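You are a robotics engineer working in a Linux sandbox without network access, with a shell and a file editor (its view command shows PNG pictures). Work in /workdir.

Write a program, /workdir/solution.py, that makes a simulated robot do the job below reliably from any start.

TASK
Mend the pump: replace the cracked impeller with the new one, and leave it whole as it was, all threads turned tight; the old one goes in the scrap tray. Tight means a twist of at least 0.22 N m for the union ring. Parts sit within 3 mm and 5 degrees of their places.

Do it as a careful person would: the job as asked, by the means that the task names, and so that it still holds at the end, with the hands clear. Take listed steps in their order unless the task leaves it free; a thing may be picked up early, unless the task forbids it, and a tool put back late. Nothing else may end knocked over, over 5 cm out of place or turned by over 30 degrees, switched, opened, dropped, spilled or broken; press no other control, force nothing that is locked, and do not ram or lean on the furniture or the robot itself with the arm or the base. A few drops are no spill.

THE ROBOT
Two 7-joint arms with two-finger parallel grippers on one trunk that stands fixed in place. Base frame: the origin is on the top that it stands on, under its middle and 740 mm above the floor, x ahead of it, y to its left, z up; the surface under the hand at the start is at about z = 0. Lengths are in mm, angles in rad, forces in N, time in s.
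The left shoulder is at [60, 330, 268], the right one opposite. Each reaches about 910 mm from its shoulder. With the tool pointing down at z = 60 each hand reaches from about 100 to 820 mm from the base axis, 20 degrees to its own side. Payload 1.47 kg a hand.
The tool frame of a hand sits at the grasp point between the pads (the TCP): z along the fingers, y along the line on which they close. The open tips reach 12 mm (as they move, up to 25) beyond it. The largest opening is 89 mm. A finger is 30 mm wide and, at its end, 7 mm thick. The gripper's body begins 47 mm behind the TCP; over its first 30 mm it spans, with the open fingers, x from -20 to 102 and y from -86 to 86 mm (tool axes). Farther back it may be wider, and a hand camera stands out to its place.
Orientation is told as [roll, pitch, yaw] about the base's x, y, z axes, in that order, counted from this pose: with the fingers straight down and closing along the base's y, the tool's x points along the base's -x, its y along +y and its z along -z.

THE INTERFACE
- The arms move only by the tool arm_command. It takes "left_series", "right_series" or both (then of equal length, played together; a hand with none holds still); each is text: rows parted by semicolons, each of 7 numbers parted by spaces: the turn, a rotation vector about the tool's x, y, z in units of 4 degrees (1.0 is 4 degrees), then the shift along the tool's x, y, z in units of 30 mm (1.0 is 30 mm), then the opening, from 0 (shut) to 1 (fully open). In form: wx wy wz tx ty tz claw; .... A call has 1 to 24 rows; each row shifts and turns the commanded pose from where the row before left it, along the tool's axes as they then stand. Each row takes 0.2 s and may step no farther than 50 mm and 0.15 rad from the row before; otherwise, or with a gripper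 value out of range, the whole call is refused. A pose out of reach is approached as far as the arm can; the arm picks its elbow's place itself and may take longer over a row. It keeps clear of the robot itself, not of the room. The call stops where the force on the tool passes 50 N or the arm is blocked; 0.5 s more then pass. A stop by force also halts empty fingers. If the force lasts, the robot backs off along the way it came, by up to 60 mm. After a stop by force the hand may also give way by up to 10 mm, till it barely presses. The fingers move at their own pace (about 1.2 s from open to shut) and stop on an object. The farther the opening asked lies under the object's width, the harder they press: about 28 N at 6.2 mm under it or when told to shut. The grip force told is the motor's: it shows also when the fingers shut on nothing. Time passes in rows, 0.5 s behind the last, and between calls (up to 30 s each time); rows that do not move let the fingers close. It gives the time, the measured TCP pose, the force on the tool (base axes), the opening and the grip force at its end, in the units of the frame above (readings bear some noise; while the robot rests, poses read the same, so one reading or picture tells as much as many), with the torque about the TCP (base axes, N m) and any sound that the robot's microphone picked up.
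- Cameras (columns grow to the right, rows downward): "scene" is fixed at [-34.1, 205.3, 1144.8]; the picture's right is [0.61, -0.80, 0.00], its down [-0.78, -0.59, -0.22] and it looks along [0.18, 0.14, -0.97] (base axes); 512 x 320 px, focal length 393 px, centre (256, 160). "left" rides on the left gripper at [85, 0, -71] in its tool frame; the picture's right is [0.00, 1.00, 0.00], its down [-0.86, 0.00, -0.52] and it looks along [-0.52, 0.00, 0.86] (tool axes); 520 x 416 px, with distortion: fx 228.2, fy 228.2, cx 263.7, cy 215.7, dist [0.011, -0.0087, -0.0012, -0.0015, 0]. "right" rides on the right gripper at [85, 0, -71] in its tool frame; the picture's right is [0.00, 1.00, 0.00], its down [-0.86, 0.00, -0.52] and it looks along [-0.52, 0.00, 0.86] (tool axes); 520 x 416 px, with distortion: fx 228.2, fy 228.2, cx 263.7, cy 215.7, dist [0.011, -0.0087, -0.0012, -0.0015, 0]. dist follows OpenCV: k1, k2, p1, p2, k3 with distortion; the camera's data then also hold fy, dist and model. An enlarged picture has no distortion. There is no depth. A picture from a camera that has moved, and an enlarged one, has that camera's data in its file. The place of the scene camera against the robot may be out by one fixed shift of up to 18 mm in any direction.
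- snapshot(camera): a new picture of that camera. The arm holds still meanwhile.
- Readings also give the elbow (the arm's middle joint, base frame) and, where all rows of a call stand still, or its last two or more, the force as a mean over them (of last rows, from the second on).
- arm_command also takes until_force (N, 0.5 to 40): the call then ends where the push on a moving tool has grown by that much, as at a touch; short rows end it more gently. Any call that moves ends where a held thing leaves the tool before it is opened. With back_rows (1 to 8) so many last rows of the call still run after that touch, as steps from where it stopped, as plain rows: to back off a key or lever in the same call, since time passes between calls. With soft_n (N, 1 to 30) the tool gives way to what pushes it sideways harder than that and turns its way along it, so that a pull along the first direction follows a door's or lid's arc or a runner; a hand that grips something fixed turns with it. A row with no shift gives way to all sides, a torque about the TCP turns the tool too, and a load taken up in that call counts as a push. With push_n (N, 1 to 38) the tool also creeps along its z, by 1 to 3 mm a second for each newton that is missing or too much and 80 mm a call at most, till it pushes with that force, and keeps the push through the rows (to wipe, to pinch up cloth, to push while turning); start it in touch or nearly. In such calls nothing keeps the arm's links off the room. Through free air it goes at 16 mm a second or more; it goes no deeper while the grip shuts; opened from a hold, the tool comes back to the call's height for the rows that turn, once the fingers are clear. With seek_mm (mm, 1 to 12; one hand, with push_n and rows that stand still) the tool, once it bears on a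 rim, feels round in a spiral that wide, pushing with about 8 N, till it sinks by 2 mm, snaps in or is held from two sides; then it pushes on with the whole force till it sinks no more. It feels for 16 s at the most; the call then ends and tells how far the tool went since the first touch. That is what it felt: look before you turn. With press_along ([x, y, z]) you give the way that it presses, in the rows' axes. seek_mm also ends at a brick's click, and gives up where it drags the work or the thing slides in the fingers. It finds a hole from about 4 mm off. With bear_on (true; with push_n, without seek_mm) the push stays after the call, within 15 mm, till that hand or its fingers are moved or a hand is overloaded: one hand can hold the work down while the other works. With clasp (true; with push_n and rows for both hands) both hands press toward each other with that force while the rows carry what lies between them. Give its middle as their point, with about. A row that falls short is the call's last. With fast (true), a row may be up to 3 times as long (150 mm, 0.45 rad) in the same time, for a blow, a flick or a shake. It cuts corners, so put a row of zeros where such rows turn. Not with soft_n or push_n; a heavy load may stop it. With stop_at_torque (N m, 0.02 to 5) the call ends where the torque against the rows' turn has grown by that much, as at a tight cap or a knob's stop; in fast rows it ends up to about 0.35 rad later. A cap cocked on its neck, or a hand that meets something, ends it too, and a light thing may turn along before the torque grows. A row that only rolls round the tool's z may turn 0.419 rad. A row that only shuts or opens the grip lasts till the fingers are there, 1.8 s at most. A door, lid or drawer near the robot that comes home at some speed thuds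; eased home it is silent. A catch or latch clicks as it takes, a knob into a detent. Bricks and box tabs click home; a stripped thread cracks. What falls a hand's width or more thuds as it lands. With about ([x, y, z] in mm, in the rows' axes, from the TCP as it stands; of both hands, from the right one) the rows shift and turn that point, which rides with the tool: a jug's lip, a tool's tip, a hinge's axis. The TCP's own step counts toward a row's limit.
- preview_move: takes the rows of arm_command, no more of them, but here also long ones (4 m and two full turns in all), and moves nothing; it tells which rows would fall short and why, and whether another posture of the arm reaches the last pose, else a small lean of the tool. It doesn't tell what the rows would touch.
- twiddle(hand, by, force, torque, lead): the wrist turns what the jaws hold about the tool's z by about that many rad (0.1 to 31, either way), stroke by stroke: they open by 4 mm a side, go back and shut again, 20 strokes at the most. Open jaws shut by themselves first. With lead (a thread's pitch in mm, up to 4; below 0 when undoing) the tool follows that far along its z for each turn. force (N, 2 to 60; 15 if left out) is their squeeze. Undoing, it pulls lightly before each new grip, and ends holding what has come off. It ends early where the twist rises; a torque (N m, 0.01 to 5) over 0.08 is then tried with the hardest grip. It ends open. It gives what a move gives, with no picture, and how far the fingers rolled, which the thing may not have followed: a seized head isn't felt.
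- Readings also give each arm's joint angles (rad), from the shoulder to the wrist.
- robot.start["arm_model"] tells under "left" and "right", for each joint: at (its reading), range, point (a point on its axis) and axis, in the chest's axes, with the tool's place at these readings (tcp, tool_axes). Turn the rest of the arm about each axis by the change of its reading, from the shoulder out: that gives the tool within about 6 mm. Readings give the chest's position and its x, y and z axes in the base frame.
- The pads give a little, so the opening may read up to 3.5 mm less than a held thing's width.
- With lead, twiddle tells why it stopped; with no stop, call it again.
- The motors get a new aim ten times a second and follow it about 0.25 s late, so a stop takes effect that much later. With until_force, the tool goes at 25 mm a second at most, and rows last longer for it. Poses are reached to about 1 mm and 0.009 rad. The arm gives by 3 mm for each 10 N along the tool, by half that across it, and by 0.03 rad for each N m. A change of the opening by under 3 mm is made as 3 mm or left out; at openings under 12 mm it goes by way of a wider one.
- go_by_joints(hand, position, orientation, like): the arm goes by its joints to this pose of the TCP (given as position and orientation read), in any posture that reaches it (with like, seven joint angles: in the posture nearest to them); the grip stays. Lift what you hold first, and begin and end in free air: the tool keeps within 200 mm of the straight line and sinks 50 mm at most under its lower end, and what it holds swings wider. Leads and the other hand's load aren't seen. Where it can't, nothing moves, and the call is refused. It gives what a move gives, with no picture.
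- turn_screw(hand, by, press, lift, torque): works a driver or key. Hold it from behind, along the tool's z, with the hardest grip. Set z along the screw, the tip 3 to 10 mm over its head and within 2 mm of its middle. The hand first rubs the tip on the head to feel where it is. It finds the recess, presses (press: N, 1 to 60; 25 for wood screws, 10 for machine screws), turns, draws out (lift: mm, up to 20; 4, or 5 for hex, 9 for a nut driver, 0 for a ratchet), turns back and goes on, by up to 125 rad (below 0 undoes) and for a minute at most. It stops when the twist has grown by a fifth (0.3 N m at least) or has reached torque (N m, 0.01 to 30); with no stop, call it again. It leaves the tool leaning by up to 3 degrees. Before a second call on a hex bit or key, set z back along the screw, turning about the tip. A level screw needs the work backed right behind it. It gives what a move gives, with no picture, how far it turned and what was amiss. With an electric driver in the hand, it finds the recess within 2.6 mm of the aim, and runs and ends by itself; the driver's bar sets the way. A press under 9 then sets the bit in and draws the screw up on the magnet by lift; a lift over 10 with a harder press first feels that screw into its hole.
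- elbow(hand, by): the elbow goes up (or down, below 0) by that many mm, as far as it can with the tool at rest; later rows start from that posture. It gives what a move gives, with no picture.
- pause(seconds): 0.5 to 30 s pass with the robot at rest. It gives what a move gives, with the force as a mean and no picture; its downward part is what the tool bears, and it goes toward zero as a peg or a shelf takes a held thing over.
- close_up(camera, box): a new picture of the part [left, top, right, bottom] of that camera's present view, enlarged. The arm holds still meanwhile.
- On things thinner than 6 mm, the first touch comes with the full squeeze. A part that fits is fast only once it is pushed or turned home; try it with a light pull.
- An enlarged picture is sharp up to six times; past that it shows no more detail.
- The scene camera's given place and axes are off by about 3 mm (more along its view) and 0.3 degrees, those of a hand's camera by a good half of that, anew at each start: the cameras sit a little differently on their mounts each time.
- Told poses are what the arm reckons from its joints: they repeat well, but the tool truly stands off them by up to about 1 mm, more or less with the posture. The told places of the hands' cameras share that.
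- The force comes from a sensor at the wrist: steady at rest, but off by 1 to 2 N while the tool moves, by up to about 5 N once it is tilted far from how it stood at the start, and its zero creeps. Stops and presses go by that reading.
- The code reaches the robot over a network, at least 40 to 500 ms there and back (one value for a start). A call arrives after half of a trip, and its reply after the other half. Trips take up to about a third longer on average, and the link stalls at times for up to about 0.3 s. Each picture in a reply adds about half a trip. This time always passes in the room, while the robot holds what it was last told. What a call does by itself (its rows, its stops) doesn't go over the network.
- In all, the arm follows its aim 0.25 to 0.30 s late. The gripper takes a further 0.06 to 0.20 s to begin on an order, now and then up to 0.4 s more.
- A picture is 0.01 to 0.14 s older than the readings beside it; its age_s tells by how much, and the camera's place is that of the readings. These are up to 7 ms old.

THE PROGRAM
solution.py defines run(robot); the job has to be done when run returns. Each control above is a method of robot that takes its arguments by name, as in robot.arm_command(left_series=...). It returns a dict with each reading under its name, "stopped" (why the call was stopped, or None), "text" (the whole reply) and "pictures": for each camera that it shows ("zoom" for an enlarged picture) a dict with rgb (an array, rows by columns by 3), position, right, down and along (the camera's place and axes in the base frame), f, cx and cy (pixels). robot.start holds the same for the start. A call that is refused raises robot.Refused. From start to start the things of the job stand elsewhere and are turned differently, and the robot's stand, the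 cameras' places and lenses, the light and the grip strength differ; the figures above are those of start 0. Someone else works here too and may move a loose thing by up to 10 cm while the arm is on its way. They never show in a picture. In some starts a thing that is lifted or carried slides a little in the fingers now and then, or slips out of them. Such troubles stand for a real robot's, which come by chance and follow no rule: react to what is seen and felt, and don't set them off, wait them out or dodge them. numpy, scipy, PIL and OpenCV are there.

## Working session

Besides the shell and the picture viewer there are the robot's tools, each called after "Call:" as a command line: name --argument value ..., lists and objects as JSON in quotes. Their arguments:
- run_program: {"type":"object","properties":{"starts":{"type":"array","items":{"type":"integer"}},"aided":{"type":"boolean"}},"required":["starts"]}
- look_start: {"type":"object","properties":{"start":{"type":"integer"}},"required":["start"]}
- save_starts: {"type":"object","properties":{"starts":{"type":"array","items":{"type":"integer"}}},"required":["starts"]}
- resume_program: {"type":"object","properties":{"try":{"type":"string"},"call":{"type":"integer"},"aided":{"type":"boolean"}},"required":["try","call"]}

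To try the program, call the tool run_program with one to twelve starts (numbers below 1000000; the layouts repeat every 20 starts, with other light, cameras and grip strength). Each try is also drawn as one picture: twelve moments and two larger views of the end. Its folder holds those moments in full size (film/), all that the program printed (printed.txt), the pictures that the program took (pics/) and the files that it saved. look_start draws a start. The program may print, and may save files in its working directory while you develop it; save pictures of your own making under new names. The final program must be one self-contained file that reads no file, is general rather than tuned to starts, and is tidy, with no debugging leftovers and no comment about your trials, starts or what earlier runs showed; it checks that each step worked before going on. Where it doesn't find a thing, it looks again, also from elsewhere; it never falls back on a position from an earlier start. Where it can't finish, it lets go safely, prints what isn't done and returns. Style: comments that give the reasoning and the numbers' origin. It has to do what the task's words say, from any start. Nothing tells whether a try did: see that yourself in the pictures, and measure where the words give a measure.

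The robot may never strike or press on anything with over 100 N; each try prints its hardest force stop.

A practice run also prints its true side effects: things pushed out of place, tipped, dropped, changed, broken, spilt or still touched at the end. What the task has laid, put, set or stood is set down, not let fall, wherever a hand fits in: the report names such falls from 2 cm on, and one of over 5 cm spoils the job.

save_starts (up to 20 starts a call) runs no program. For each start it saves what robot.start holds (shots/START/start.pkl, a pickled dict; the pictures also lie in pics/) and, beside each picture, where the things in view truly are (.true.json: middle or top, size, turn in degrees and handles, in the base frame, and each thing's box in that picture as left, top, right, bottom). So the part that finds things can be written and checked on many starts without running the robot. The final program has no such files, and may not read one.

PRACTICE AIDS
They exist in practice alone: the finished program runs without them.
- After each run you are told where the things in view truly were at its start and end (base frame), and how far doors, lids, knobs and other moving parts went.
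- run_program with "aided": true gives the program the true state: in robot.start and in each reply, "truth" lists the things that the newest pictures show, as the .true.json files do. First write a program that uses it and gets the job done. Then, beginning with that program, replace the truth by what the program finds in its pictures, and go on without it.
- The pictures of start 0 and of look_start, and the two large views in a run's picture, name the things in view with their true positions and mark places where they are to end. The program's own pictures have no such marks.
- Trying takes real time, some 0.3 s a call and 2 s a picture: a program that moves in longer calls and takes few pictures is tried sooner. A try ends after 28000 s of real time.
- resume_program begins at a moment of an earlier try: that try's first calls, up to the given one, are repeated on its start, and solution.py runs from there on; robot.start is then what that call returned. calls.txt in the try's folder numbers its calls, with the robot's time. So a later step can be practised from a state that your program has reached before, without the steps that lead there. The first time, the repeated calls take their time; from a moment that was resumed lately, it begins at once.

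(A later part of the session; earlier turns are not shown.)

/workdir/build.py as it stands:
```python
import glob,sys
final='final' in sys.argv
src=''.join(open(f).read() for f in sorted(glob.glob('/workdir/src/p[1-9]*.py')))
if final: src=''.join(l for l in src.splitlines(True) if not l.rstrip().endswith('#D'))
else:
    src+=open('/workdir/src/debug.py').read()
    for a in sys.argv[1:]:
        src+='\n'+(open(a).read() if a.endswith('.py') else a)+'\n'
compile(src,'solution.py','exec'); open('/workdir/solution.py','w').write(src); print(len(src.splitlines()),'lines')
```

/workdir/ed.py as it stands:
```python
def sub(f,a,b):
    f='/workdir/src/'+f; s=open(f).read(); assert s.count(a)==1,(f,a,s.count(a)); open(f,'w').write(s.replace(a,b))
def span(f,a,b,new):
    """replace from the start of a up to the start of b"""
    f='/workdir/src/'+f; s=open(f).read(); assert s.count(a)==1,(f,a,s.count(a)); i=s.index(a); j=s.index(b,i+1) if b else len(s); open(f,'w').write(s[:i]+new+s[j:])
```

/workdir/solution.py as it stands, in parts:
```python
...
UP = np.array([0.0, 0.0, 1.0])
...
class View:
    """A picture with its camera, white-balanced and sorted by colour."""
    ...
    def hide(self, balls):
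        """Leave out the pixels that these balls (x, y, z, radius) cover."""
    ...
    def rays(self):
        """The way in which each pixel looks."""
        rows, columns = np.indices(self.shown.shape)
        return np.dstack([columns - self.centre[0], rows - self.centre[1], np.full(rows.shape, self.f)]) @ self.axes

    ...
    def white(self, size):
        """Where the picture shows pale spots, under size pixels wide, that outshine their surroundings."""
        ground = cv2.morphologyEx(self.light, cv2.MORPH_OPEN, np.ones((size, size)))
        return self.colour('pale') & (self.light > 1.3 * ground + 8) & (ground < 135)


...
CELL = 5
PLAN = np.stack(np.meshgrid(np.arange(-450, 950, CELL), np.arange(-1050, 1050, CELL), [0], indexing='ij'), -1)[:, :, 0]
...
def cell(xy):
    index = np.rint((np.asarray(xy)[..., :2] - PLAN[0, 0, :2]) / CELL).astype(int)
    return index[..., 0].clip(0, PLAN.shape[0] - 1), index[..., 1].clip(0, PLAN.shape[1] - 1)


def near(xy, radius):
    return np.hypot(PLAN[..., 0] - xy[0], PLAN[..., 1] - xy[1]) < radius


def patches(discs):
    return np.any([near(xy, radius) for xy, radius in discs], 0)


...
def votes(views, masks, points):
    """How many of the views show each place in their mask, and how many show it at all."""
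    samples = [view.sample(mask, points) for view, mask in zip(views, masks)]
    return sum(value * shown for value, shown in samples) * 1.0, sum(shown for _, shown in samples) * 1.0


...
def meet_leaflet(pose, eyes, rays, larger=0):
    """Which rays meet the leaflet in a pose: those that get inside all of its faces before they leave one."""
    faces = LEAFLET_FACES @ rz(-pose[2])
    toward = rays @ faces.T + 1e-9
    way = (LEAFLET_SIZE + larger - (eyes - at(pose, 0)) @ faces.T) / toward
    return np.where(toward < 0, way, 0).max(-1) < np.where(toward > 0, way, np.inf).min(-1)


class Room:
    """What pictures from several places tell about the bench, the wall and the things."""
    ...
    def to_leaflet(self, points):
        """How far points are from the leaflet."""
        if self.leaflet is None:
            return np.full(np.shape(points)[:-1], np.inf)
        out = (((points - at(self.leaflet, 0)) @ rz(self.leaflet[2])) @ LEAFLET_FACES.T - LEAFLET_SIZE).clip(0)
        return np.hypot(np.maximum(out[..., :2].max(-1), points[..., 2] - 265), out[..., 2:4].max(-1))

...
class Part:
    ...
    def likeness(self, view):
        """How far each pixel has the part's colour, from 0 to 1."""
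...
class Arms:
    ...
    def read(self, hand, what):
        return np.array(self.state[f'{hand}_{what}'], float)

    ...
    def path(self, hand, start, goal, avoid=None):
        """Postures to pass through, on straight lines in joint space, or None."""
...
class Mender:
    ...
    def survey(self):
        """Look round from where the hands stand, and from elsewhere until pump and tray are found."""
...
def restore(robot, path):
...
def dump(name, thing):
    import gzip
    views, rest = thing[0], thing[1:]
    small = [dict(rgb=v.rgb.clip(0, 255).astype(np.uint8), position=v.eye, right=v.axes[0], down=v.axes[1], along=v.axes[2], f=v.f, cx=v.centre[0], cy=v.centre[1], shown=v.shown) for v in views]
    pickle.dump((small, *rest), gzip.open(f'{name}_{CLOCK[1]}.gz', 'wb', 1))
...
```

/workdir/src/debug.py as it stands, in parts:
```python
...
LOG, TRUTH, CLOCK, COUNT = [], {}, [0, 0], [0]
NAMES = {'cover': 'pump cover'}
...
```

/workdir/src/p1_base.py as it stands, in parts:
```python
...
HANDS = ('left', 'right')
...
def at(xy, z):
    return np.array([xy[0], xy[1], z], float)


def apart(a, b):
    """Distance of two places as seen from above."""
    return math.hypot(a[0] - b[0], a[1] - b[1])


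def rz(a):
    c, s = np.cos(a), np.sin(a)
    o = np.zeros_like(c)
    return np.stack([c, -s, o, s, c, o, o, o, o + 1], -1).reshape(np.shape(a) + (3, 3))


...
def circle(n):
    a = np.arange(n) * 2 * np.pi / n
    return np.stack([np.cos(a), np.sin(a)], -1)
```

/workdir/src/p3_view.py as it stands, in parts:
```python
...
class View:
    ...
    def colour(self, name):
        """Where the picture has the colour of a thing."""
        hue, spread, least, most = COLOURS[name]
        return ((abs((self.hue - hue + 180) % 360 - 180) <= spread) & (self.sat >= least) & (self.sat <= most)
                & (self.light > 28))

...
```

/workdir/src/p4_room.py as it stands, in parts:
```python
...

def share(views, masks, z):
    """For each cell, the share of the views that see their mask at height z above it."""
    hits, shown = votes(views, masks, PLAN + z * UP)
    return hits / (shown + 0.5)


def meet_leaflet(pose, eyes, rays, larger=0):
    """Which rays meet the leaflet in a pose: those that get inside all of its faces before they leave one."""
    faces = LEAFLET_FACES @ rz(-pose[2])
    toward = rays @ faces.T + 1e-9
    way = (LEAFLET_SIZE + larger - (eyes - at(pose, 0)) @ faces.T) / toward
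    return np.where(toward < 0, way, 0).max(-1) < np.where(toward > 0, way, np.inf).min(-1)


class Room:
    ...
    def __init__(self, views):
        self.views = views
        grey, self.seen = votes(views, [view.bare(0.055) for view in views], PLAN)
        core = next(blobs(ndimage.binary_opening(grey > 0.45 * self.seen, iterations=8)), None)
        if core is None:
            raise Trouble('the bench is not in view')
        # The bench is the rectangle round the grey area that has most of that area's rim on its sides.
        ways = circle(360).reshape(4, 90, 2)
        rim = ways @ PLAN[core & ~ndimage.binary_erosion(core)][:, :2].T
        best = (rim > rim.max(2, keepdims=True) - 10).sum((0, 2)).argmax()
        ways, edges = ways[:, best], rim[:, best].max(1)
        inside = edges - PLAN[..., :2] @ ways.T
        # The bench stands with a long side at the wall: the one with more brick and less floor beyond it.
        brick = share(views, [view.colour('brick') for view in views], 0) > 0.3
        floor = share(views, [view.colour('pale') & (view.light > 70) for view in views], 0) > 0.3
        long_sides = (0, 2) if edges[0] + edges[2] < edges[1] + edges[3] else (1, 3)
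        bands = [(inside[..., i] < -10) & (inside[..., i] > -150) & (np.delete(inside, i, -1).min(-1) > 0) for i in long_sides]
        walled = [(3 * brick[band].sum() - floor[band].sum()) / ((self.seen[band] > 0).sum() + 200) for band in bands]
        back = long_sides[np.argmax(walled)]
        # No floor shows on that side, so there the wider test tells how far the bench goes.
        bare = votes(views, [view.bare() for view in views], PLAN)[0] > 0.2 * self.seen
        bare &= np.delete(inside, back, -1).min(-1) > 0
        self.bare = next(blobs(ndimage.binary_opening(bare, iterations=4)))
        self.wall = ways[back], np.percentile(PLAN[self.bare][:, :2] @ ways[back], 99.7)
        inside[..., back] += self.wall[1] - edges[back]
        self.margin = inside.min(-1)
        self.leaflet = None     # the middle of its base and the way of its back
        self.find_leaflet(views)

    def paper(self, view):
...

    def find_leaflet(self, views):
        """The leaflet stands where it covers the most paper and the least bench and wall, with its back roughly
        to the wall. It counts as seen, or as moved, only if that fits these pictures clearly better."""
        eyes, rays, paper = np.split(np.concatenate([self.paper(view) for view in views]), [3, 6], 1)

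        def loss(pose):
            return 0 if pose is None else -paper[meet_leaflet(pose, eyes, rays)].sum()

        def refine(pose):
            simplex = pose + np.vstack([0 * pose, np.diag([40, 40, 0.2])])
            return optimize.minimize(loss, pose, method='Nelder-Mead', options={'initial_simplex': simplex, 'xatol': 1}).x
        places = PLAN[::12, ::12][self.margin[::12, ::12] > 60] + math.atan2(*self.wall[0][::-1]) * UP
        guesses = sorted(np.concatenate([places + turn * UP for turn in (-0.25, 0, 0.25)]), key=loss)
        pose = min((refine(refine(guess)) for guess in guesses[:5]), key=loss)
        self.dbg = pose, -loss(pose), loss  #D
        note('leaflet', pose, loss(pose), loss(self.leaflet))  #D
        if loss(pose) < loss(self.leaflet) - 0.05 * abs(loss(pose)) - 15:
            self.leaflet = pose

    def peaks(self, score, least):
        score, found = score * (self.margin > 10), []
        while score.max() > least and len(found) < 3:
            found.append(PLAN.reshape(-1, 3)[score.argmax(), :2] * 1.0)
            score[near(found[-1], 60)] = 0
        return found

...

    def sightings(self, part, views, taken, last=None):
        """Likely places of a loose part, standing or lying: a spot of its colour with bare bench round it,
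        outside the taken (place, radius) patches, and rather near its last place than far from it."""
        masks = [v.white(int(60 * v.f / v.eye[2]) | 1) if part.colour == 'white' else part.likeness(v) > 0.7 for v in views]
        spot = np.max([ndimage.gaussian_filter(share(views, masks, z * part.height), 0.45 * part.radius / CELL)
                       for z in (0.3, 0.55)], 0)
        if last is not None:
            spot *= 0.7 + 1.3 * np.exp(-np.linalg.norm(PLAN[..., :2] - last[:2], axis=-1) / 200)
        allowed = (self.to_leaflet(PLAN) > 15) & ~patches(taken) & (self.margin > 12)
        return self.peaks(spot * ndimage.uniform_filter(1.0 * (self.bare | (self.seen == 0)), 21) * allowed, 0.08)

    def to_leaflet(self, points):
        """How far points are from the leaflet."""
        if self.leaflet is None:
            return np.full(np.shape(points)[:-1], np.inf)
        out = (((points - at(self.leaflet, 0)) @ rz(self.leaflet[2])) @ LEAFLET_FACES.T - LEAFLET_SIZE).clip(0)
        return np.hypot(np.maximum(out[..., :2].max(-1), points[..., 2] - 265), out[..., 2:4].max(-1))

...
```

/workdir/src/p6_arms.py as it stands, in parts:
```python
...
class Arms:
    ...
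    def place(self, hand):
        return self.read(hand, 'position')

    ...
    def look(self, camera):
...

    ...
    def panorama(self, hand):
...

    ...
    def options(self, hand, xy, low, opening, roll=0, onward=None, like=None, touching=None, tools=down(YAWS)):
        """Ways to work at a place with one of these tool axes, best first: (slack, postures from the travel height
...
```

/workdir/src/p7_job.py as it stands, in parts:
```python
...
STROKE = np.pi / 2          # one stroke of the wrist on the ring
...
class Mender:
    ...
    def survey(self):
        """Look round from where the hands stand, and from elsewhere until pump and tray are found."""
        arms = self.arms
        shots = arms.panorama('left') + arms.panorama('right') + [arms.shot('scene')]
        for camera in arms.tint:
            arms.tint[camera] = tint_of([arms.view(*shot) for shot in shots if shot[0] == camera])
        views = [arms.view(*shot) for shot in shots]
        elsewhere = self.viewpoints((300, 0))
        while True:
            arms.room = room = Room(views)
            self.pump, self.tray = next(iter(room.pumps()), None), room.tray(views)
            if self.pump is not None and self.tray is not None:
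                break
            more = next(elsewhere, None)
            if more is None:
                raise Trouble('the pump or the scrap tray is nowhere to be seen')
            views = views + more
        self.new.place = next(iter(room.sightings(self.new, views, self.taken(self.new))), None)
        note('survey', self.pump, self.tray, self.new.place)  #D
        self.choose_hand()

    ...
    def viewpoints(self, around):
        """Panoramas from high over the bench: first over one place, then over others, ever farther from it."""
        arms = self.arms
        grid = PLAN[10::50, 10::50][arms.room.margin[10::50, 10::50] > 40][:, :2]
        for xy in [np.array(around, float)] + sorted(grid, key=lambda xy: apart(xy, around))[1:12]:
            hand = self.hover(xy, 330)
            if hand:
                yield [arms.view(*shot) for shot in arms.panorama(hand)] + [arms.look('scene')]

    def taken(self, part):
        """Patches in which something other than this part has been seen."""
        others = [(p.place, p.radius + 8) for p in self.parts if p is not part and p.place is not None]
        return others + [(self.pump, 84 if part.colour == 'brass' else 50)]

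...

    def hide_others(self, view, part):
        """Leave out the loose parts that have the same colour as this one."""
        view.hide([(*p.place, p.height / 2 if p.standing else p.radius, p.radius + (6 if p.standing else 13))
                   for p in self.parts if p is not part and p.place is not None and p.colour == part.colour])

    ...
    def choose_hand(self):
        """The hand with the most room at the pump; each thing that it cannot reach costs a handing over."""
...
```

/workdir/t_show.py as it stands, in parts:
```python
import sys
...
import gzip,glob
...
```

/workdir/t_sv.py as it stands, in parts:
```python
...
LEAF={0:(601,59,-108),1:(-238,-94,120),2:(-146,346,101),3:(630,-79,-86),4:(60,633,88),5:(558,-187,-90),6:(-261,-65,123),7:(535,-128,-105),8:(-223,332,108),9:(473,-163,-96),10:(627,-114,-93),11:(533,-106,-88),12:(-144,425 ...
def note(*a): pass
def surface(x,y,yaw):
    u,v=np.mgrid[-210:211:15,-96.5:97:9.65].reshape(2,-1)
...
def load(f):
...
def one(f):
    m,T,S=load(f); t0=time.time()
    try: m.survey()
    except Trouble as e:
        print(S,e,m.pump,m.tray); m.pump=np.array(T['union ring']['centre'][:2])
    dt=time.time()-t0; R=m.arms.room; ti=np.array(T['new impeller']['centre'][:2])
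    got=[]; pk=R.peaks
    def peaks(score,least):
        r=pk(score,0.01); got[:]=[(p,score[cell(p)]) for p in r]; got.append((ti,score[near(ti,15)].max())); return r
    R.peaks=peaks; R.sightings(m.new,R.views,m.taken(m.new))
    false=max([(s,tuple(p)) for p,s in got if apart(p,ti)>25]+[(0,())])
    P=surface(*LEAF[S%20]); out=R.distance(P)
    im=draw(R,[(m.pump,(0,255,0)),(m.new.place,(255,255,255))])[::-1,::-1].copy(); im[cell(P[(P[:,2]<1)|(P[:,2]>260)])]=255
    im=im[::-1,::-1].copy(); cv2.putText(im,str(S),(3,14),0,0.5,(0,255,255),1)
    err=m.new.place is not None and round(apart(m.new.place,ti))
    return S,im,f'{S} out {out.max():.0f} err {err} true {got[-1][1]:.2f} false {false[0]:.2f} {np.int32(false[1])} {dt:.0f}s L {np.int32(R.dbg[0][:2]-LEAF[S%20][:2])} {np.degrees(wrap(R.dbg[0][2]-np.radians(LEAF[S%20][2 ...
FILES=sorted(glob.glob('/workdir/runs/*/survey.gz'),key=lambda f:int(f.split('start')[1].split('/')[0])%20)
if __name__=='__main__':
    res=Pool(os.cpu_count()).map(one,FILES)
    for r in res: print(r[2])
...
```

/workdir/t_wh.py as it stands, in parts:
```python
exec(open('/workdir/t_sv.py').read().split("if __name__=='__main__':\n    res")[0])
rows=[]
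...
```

View /tmp/m1.png

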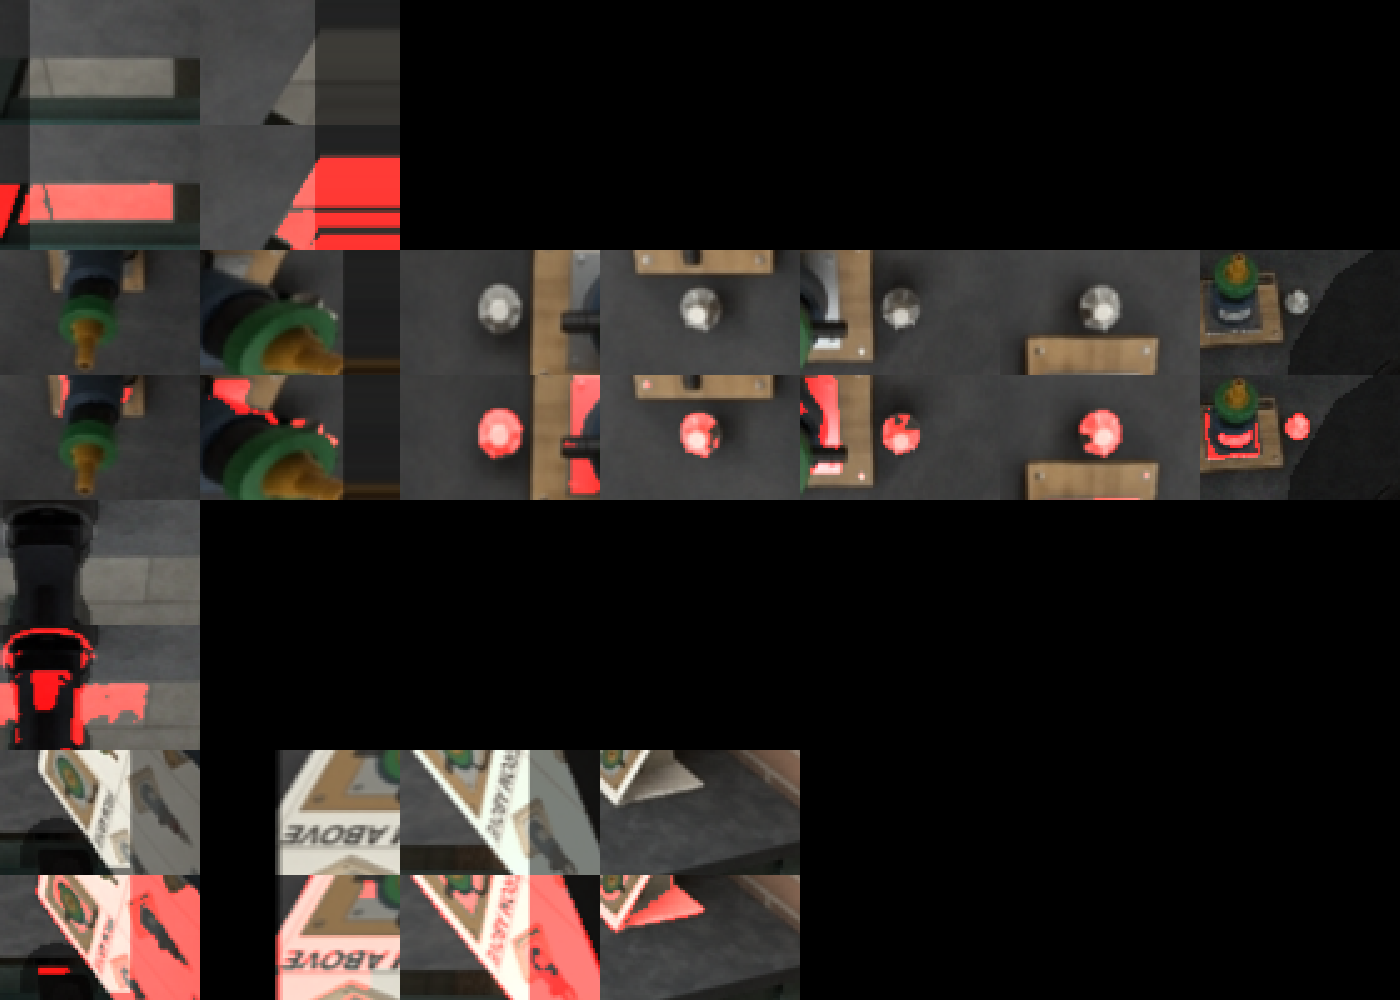

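```bash
cd /workdir && cat > t_sg.py <<'EOF'
exec(open('/workdir/t_sv.py').read().split("if __name__=='__main__':\n    res")[0])
def load_views(f):
    small,*rest=pickle.load(gzip.open(f)); vs=[]
    for s in small:
        v=View(s); v.shown=s['shown']; vs.append(v)
    return vs,*rest
def case(f):
    S=int(f.split('start')[1].split('/')[0].split('_')[0])
    if 'survey' in f:
        m,T,S=load(f); fl=Room.find_leaflet
        Room.find_leaflet=lambda self,v:setattr(self,'leaflet',np.array([*LEAF[S%20][:2],np.radians(LEAF[S%20][2]+90)])+[5,-5,0.01]) or 999
        m.survey(); R=m.arms.room; return m,R,R.views,m.taken(m.new),m.new,np.array(T['new impeller']['centre'])
    vs,taken,name,truth=load_views(f)
    cps=glob.glob(os.path.dirname(f)+'/cp_*')
    if not truth or not cps: return None
    m=restore(type('R',(),{})(),cps[0]); R=m.arms.room; R.leaflet=np.array([*LEAF[S%20][:2],np.radians(LEAF[S%20][2]+90)])+[5,-5,0.01]
    c=np.array(truth['centre']); taken=[t for t in taken if t[1]!=15]
    if not 0<c[2]<50 or patches(taken)[cell(c)]: return None
    return m,R,vs,taken,[p for p in m.parts if p.name==name][0],c
def maps(f):
    c=case(f)
    if c is None: return
    m,R,views,taken,part,tr=c
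    masks = [v.white(int(60 * v.f / v.eye[2]) | 1) if part.colour == 'white' else part.likeness(v) > 0.7 for v in views]
    old=[votes(views,masks,PLAN+z*part.height*UP) for z in (0.3,0.55)]
    for v in views:
        v.shown&=~meet_leaflet(R.leaflet,v.eye,v.rays(),12); v.hide([(*m.pump,z,r) for z,r in ((30,32),(60,32),(90,32),(112,34),(145,16))])
    new=[votes(views,masks,PLAN+z*part.height*UP) for z in (0.3,0.55)]
    return dict(f=f,old=np.uint8(old),new=np.uint8(new),r=part.radius,name=part.name,tr=tr,bare=R.bare|(R.seen==0),allowed=(R.to_leaflet(PLAN)>15)&~patches(taken)&(R.margin>12))
if __name__=='__main__':
    fs=FILES+[f for f in sorted(glob.glob('runs/0[34]*/views_*'))]+sorted(glob.glob('runs/052*/views_*'))[:3]
    res=[r for r in Pool(2).map(maps,fs) if r]; print(len(fs),len(res)); pickle.dump(res,open('/tmp/maps.pkl','wb'))
EOF
time python t_sg.py; cat > t_sg2.py <<'EOF'
exec(open('/workdir/solution.py').read())
D=pickle.load(open('/tmp/maps.pkl','rb'))
def score(d,key,prior,dog,power):
    sh=[h/(s+prior) for h,s in d[key]]
    spot=np.max([ndimage.gaussian_filter(s,0.45*d['r']/CELL)-dog*ndimage.uniform_filter(s,int(6*d['r']/CELL)|1) for s in sh],0)
    return spot*ndimage.uniform_filter(1.0*d['bare'],21).clip(0)**power*d['allowed']
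for cfg in [('old',.5,0,1),('new',.5,0,1),('new',1,0,1),('new',1,1,1),('new',1,1,.5),('new',1,1.5,.5),('new',2,1,.5),('new',1,1,0),('new',2,1.5,0.5)]:
    t,f=[],[]
    for d in D:
        s=score(d,*cfg); t.append(s[near(d['tr'],25)].max()); f.append(s[~near(d['tr'],60)].max())
    t,f=np.array(t),np.array(f); r=t/(f+1e-3)
    print(cfg,'survey ratio',np.sort(r[:48])[:3],'true',t[:48].min().round(2),'| search wrong',(r[48:]<1).sum(),'of',len(r)-48,'pct',np.percentile(r[48:],[5,10,25,50]),'true',np.percentile(t[48:],[2,5,10]),'false',np.percentile(f,[50,90]))
EOF
python t_sg2.py
```

```text
219 182
('old', 0.5, 0, 1) survey ratio [0.6  0.72 0.82] true 0.33 | search wrong 14 of 134 pct [0.36 0.99 1.48 2.08] true [0.1  0.15 0.42] false [0.38 0.6 ]
('new', 0.5, 0, 1) survey ratio [0.81 0.91 0.92] true 0.44 | search wrong 11 of 134 pct [0.36 1.17 1.65 2.36] true [0.1  0.15 0.42] false [0.31 0.55]
('new', 1, 0, 1) survey ratio [0.9  1.09 1.12] true 0.4 | search wrong 10 of 134 pct [0.37 1.31 1.77 2.4 ] true [0.07 0.13 0.31] false [0.27 0.45]
('new', 1, 1, 1) survey ratio [1.19 1.2  1.33] true 0.36 | search wrong 11 of 134 pct [0.48 1.42 1.96 2.87] true [0.06 0.11 0.25] false [0.21 0.29]
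('new', 1, 1, 0.5) survey ratio [1.34 1.38 1.47] true 0.42 | search wrong 10 of 134 pct [0.53 1.44 1.83 2.42] true [0.07 0.13 0.29] false [0.24 0.33]
('new', 1, 1.5, 0.5) survey ratio [1.32 1.4  1.42] true 0.38 | search wrong 9 of 134 pct [0.61 1.36 1.92 2.87] true [0.06 0.11 0.26] false [0.21 0.29]
('new', 2, 1, 0.5) survey ratio [1.55 1.65 1.72] true 0.35 | search wrong 10 of 134 pct [0.57 1.43 1.89 2.47] true [0.05 0.11 0.2 ] false [0.18 0.25]
('new', 1, 1, 0) survey ratio [0.93 1.05 1.16] true 0.43 | search wrong 10 of 134 pct [0.56 1.28 1.54 1.99] true [0.08 0.15 0.33] false [0.29 0.41]
('new', 2, 1.5, 0.5) survey ratio [1.54 1.56 1.75] true 0.33 | search wrong 9 of 134 pct [0.65 1.49 2.04 2.84] true [0.04 0.09 0.18] false [0.16 0.21]
real	0m53.070s
user	1m40.145s
sys	0m2.502s
```

```bash
cd /workdir && python - <<'EOF'
exec(open('t_sg2.py').read().split('for cfg')[0])
for d in D:
    s=score(d,'new',2,1.5,.5); o=score(d,'old',.5,0,1); t=s[near(d['tr'],25)].max(); f=s*~near(d['tr'],60)
    if t<1.2*f.max(): print(d['f'][5:],d['name'][:5],d['tr'],round(t,2),round(f.max(),2),PLAN.reshape(-1,3)[f.argmax(),:2],'old',o[near(d['tr'],25)].max().round(2),'hits',d['new'][0][:,*cell(d['tr'])])
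EOF
python - <<'EOF'
import sys; sys.path.insert(0,'/workdir')
from ed import *
span('p4_room.py',"def share(","def meet_leaflet",'''def share(views, masks, z, doubt=0.5):
    """For each cell, the share of the views that see their mask at height z above it, as if doubt more did not."""
    hits, shown = votes(views, masks, PLAN + z * UP)
    return hits / (shown + doubt)


''')
span('p4_room.py',"    def sightings(","    def to_leaflet(",'''    def sightings(self, part, views, taken, last=None):
        """Likely places of a loose part, standing or lying: a spot of its colour and size that several views agree on,
        with bare bench round it, outside the taken (place, radius) patches, and rather near its last place than far."""
        masks = [v.white(int(60 * v.f / v.eye[2]) | 1) if part.colour == 'white' else part.likeness(v) > 0.7 for v in views]
        size = part.radius / CELL
        spot = np.max([ndimage.gaussian_filter(seen, 0.45 * size) - 1.5 * ndimage.uniform_filter(seen, int(6 * size) | 1)
                       for seen in (share(views, masks, z * part.height, 2) for z in (0.3, 0.55))], 0)
        if last is not None:
            spot *= 0.7 + 1.3 * np.exp(-np.linalg.norm(PLAN[..., :2] - last[:2], axis=-1) / 200)
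        bare = ndimage.uniform_filter(1.0 * (self.bare | (self.seen == 0)), 21).clip(0)
        return self.peaks(spot * np.sqrt(bare) * (self.to_leaflet(PLAN) > 5) * ~patches(taken), 0.05)

''')
span('p7_job.py',"        self.new.place = next(iter(room.sightings","        note('survey'",'''        if room.find_leaflet(views) < 200:      # a glimpse of it leaves its place in doubt by some 50 mm
            views = views + next(self.viewpoints(self.pump), [])
            room.find_leaflet(views, anew=True)
        self.new.place = next(iter(self.sightings(self.new, views)), None)
''')
span('p7_job.py',"    def taken(self, part):","    def hide_others(",'''    def sightings(self, part, views, tried=(), last=None):
        """Likely places of a loose part, where nothing else is known to be and nothing else is in front."""
        room = self.arms.room
        for view in views:
            self.hide_others(view, part)
            view.hide([(*self.pump, z, radius) for z, radius in ((30, 32), (60, 32), (90, 32), (112, 34), (145, 16))])
            if room.leaflet is not None:
                view.shown &= ~meet_leaflet(room.leaflet, view.eye, view.rays(), larger=12)
        taken = [(p.place, p.radius + 8) for p in self.parts if p is not part and p.place is not None]
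        taken += [(self.pump, 84 if part.colour == 'brass' else 50)] + [(xy, 15) for xy in tried]
        dump('views', (views, taken, part.name, TRUTH.get(NAMES.get(part.name, part.name))))  #D
        return room.sightings(part, views, taken, last)

    def leads(self, part):
        """Points at which a loose part may be, from ever wider looks round the place where it was; only the first
        ones favour that place. Colour alone does not tell it from the pump, so that is looked at closely in any case."""
        last, part.place, tried = self.pump if part.place is None else part.place, None, []
        if apart(last, self.pump) < 20:
            yield at(self.pump, 125)
        for count, views in enumerate(self.viewpoints(last)):
            for xy in self.sightings(part, views, tried, last if count < 2 else None)[:2]:
                yield at(xy, 20)
                tried.append(xy)
            if count == 0 and apart(last, self.pump) < 200:
                yield at(self.pump, 125)
                for way in circle(4) @ rz(0.4)[:2, :2]:
                    yield at(self.pump + 50 * way, 30)

''')
EOF
```

```text
037_start48/views_266.gz union [191. 132.  33.] 0.31 0.33 [175 190] old 0.52 hits [0 5]
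047_start52/views_164.gz crack [199.  40.  16.] 0.43 0.42 [445 200] old 0.69 hits [3 5]
048_start21/views_199.gz crack [485. 108.  16.] 0.1 0.14 [ 195 -120] old 0.15 hits [4 4]
048_start21/views_236.gz crack [485. 108.  16.] 0.02 0.23 [ 195 -120] old 0.06 hits [1 1]
048_start21/views_271.gz crack [485. 108.  16.] 0.09 0.14 [ 340 -120] old 0.14 hits [1 3]
048_start21/views_313.gz crack [485. 108.  16.] 0.03 0.11 [ 340 -120] old 0.08 hits [1 1]
048_start21/views_337.gz crack [485. 108.  16.] 0.04 0.11 [ 340 -120] old 0.1 hits [1 1]
048_start21/views_368.gz crack [485. 108.  16.] 0.04 0.12 [ 195 -120] old 0.1 hits [1 1]
048_start21/views_394.gz crack [485. 108.  16.] 0.04 0.1 [ 340 -120] old 0.1 hits [1 1]
052_start121/views_250.gz new i [105.  12.  24.] 0.0 0.16 [-290  475] old 0.0 hits [0 0]
```

```bash
cd /workdir && python - <<'EOF'
from ed import *
sub('p4_room.py',"        self.find_leaflet(views)\n","")
span('p4_room.py',"    def find_leaflet(","    def peaks(",'''    def find_leaflet(self, views):
        """The leaflet stands where it covers the most paper and the least bench and wall, with its back roughly to the
        wall. It counts as seen, or as moved, only if that fits clearly better. Gives how many samples speak for it."""
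        eyes, rays, paper = np.split(np.concatenate([self.paper(view) for view in views]), [3, 6], 1)

        def loss(pose):
            return 0 if pose is None else -paper[meet_leaflet(pose, eyes, rays)].sum()

        def refine(pose):
            simplex = pose + np.vstack([0 * pose, np.diag([40, 40, 0.2])])
            return optimize.minimize(loss, pose, method='Nelder-Mead', options={'initial_simplex': simplex, 'xatol': 1}).x
        if self.leaflet is None:
            places = PLAN[::12, ::12][self.margin[::12, ::12] > 60] + math.atan2(*self.wall[0][::-1]) * UP
        else:
            places = self.leaflet + np.mgrid[-80:81:40, -80:81:40, 0:1].reshape(3, -1).T
        guesses = sorted(np.concatenate([places + turn * UP for turn in (-0.25, 0, 0.25)]), key=loss)
        pose = min((refine(refine(guess)) for guess in guesses[:5]), key=loss)
        self.dbg = pose, -loss(pose), loss  #D
        note('leaflet', pose, loss(pose), loss(self.leaflet))  #D
        if loss(pose) < loss(self.leaflet) - 0.05 * abs(loss(pose)) - 15:
            self.leaflet = pose
        return -loss(self.leaflet)

''')
span('p7_job.py',"            arms.room = room = Room(views)\n","            self.pump, self.tray = next(",'''            arms.room = room = Room(views)
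            glimpse = room.find_leaflet(views) < 200        # so little of it leaves its place in doubt by some 50 mm
''')
span('p7_job.py',"        if room.find_leaflet(views) < 200:      # a","        self.new.place = next(",'''        if glimpse:
            views = views + next(self.viewpoints(self.pump), [])
''')
sub('p7_job.py',"""                yield [arms.view(*shot) for shot in arms.panorama(hand)] + [arms.look('scene')]
""","""                views = [arms.view(*shot) for shot in arms.panorama(hand)] + [arms.look('scene')]
                arms.room.find_leaflet(views)
                yield views
""")
sub('../t_sv.py',"R.sightings(m.new,R.views,m.taken(m.new))","m.sightings(m.new,R.views)")
sub('../t_sv.py',"def note(*a): pass","def note(*a): pass\ndump=note")
EOF
python build.py; grep -n "self.taken\|room.views\|self.views" src/p*.py; cat > t_ch.py <<'EOF'
exec(open('/workdir/t_sv.py').read().split("if __name__=='__main__':\n    res")[0])
def two(f):
    m,T,S=load(f); m.survey(); a=m.arms
    def sl(o): return round(o[0][0]) if o else None
    Mender.choose_hand(m)
    return f"{S} {m.hand[0]} P{[sl(a.options(h,m.pump,m.ring.seat+m.ring.grip,m.ring.opening,STROKE)) for h in HANDS]} N{[sl(a.options(h,m.new.place,m.new.grip,m.new.opening)) for h in HANDS]} e{apart(m.new.place,T['new impeller']['centre']):.0f} p{apart(m.pump,T['union ring']['centre']):.0f}".replace('None','-').replace(', ',',')
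if __name__=='__main__':
    for r in Pool(2).map(two,FILES): print(r)
EOF
time python t_ch.py | paste - - - -
```

```text
1750 lines
src/p4_room.py:57:        self.views = views
src/p4_room.py:128:            return ndimage.uniform_filter(share(self.views, [v.colour(name) for v in self.views], z), 2 * radius // CELL + 1)
200 l P[89,111] N[58,47] e5 p5	220 l P[86,115] N[58,47] e10 p5	241 r P[32,38] N[-2,-2] e5 p17	201 r P[39,34] N[-2,-2] e3 p13
221 r P[43,32] N[-1,-1] e6 p17	121 r P[35,30] N[-2,-2] e3 p8	242 r P[10,23] N[-,-8] e8 p16	222 r P[10,21] N[-,-] e4 p11
202 r P[8,15] N[-,-] e3 p5	203 l P[89,90] N[48,48] e4 p0	223 l P[89,75] N[48,48] e1 p5	224 r P[-,42] N[-,-] e3 p0
204 r P[-,47] N[-,-] e4 p5	205 l P[91,75] N[42,41] e3 p5	225 l P[83,75] N[41,41] e6 p0	206 r P[35,30] N[12,12] e2 p8
246 r P[35,30] N[14,14] e4 p8	226 r P[39,34] N[15,15] e7 p13	227 l P[106,125] N[42,39] e12 p7	207 l P[107,125] N[46,44] e12 p7
208 r P[9,17] N[-,-] e3 p10	228 r P[5,20] N[-,-] e2 p5	248 r P[6,18] N[-,-] e2 p10	229 l P[85,75] N[58,35] e5 p5
209 l P[86,75] N[58,40] e4 p5	210 l P[73,72] N[30,30] e4 p7	230 l P[77,74] N[31,31] e2 p5	231 l P[64,110] N[58,58] e3 p7
211 l P[67,113] N[58,58] e5 p0	252 r P[-1,13] N[51,-] e2 p10	232 r P[-3,5] N[44,-] e2 p0	212 r P[-3,10] N[44,-] e2 p21
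253 r P[41,36] N[10,49] e6 p19	213 r P[35,30] N[14,42] e5 p8	233 r P[39,34] N[14,53] e5 p13	234 l P[63,69] N[15,15] e7 p5
214 l P[65,72] N[17,18] e7 p0	255 r P[14,7] N[-1,-1] e5 p19	215 r P[0,-1] N[0,0] e4 p7	235 r P[10,3] N[-2,-2] e5 p18
236 l P[108,117] N[58,31] e3 p0	216 l P[106,117] N[58,35] e5 p5	237 l P[75,67] N[21,20] e6 p7	217 l P[71,64] N[18,18] e1 p0
218 l P[73,73] N[29,29] e2 p0	238 l P[71,71] N[28,28] e4 p0	239 l P[58,64] N[5,5] e7 p0	219 l P[58,64] N[5,5] e5 p5
real	1m55.358s
user	3m38.672s
sys	0m3.742s
```

```bash
cd /workdir && cat > t_pu.py <<'EOF'
exec(open('/workdir/t_sv.py').read().split("if __name__=='__main__':\n    res")[0])
Room.find_leaflet=lambda s,v:999
CF=[(116,25,142,8,45,30,0.5),(112,25,138,8,45,30,0.5),(112,25,138,8,40,25,0.5),(112,25,138,8,40,25,None),(116,25,142,8,45,30,None)]
def two(f):
    m,T,S=load(f); m.sightings=lambda *a:[]; m.survey(); R=m.arms.room; out=[]
    M={n:[v.colour(n) for v in R.views] for n in ('green','brass','blue')}
    for gz,gr,bz,br,lz,lr,d in CF:
        def ms(n,z,r):
            k=2*r//CELL+1
            if d: return ndimage.uniform_filter(share(R.views,M[n],z,d),k)
            h,s=votes(R.views,M[n],PLAN+z*UP); return ndimage.gaussian_filter(h,0.5*r/CELL)/(ndimage.gaussian_filter(s,0.5*r/CELL)+0.5)
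        sc=ms('green',gz,gr)*ms('brass',bz,br)*(0.2+ms('blue',lz,lr)); p=R.peaks(sc,1e-5)
        out.append((apart(p[0],T['union ring']['centre']),sc[cell(p[0])],sc[cell(p[1])]/sc[cell(p[0])] if len(p)>1 else 0,sc[cell(p[1])] if len(p)>1 else 0))
    return out
if __name__=='__main__':
    r=np.array(Pool(2).map(two,FILES))
    for c,x in zip(CF,r.transpose(1,0,2)): print(c,'err',np.percentile(x[:,0],[50,90,100]),'min score %.3f'%x[:,1].min(),'second',np.sort(x[:,2])[-3:],'%.3f'%x[:,3].max())
EOF
python t_pu.py
```

```text
(116, 25, 142, 8, 45, 30, 0.5) err [ 6.   17.46 21.21] min score 0.077 second [0.1  0.14 0.27] 0.021
(112, 25, 138, 8, 45, 30, 0.5) err [ 5.   15.24 21.21] min score 0.080 second [0.09 0.1  0.12] 0.019
(112, 25, 138, 8, 40, 25, 0.5) err [ 5.   13.6  21.21] min score 0.088 second [0.08 0.09 0.11] 0.019
(112, 25, 138, 8, 40, 25, None) err [ 7.07 17.46 22.67] min score 0.073 second [0.16 0.19 0.44] 0.032
(116, 25, 142, 8, 45, 30, None) err [10.   21.04 29.15] min score 0.060 second [0.17 0.23 0.46] 0.029
```

```bash
cd /workdir && ls && wc -l src/*.py && cat build.py && grep -n "def pumps" -A45 src/*.py | head -90
```

```text
build.py
data
ed.py
final_v2.py
kin0.py
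kin1.py
lg.py
lib0.py
mont.py
off.py
pics
runs
shots
solution.py
src
src_bak1
src_bak2
src_bak3
src_bak4
src_bak5
src_bak6
src_bak7
start0
stats.py
stats2.py
summ.py
t_ast.py
t_ast2.py
t_ast3.py
t_ch.py
t_cov.py
t_edge.py
t_fam.py
t_fit.py
t_fit2.py
t_grip.py
t_kin.py
t_loc.py
t_map.py
t_match.py
t_mv.py
t_pap.py
t_plan.py
t_prof.py
t_pu.py
t_room.py
t_sg.py
t_sg2.py
t_show.py
t_sight.py
t_sv.py
t_tidy.py
t_wh.py
v_sv.py
    72 src/debug.py
    75 src/p1_base.py
   112 src/p2_kin.py
    87 src/p3_view.py
   160 src/p4_room.py
   234 src/p5_parts.py
   374 src/p6_arms.py
   636 src/p7_job.py
     7 src/x_apart.py
    28 src/x_drop.py
    22 src/x_fit.py
    16 src/x_go.py
    10 src/x_lost.py
    13 src/x_lost2.py
    17 src/x_lost3.py
    23 src/x_prev.py
    25 src/x_stress.py
     6 src/x_survey.py
  1917 total
import glob,sys
final='final' in sys.argv
src=''.join(open(f).read() for f in sorted(glob.glob('/workdir/src/p[1-9]*.py')))
if final: src=''.join(l for l in src.splitlines(True) if not l.rstrip().endswith('#D'))
else:
    src+=open('/workdir/src/debug.py').read()
    for a in sys.argv[1:]:
        src+='\n'+(open(a).read() if a.endswith('.py') else a)+'\n'
compile(src,'solution.py','exec'); open('/workdir/solution.py','w').write(src); print(len(src.splitlines()),'lines')
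src/p4_room.py:124:    def pumps(self):
src/p4_room.py-125-        """Likely places of the pump: brass over a green ring over a blue motor. The leaflet has
src/p4_room.py-126-        drawings of it, but these do not line up in views from different places."""
src/p4_room.py-127-        def mean_share(name, z, radius):
src/p4_room.py-128-            return ndimage.uniform_filter(share(self.views, [v.colour(name) for v in self.views], z), 2 * radius // CELL + 1)
src/p4_room.py-129-        return self.peaks(mean_share('green', 116, 25) * mean_share('brass', 142, 8) * (0.2 + mean_share('blue', 45, 30)), 0.01)
src/p4_room.py-130-
src/p4_room.py-131-    def tray(self, views):
src/p4_room.py-132-        """The middle of the red tray (130 x 90 mm) and the way of its long side, if most of it is in view."""
src/p4_room.py-133-        blob = next(blobs((share(views, [v.colour('red') for v in views], 14) > 0.4) & (self.margin > 0)), None)
src/p4_room.py-134-        if blob is not None and blob.sum() * CELL ** 2 > 0.5 * 130 * 90:
src/p4_room.py-135-            middle, sides, angle = cv2.minAreaRect(np.float32(PLAN[blob][:, :2]))
src/p4_room.py-136-            if min(sides) > 65 and 100 < max(sides) < 190:
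src/p4_room.py-137-                return np.array([*middle, math.radians(angle + 90 * (sides[1] > sides[0]))])
src/p4_room.py-138-
src/p4_room.py-139-    def sightings(self, part, views, taken, last=None):
src/p4_room.py-140-        """Likely places of a loose part, standing or lying: a spot of its colour and size that several views agree on,
src/p4_room.py-141-        with bare bench round it, outside the taken (place, radius) patches, and rather near its last place than far."""
src/p4_room.py-142-        masks = [v.white(int(60 * v.f / v.eye[2]) | 1) if part.colour == 'white' else part.likeness(v) > 0.7 for v in views]
src/p4_room.py-143-        size = part.radius / CELL
src/p4_room.py-144-        spot = np.max([ndimage.gaussian_filter(seen, 0.45 * size) - 1.5 * ndimage.uniform_filter(seen, int(6 * size) | 1)
src/p4_room.py-145-                       for seen in (share(views, masks, z * part.height, 2) for z in (0.3, 0.55))], 0)
src/p4_room.py-146-        if last is not None:
src/p4_room.py-147-            spot *= 0.7 + 1.3 * np.exp(-np.linalg.norm(PLAN[..., :2] - last[:2], axis=-1) / 200)
src/p4_room.py-148-        bare = ndimage.uniform_filter(1.0 * (self.bare | (self.seen == 0)), 21).clip(0)
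src/p4_room.py-149-        return self.peaks(spot * np.sqrt(bare) * (self.to_leaflet(PLAN) > 5) * ~patches(taken), 0.05)
src/p4_room.py-150-
src/p4_room.py-151-    def to_leaflet(self, points):
src/p4_room.py-152-        """How far points are from the leaflet."""
src/p4_room.py-153-        if self.leaflet is None:
src/p4_room.py-154-            return np.full(np.shape(points)[:-1], np.inf)
src/p4_room.py-155-        out = (((points - at(self.leaflet, 0)) @ rz(self.leaflet[2])) @ LEAFLET_FACES.T - LEAFLET_SIZE).clip(0)
src/p4_room.py-156-        return np.hypot(np.maximum(out[..., :2].max(-1), points[..., 2] - 265), out[..., 2:4].max(-1))
src/p4_room.py-157-
src/p4_room.py-158-    def distance(self, points):
src/p4_room.py-159-        """From points to the wall or the leaflet."""
src/p4_room.py-160-        return np.minimum(self.wall[1] - points[..., :2] @ self.wall[0], self.to_leaflet(points))
```

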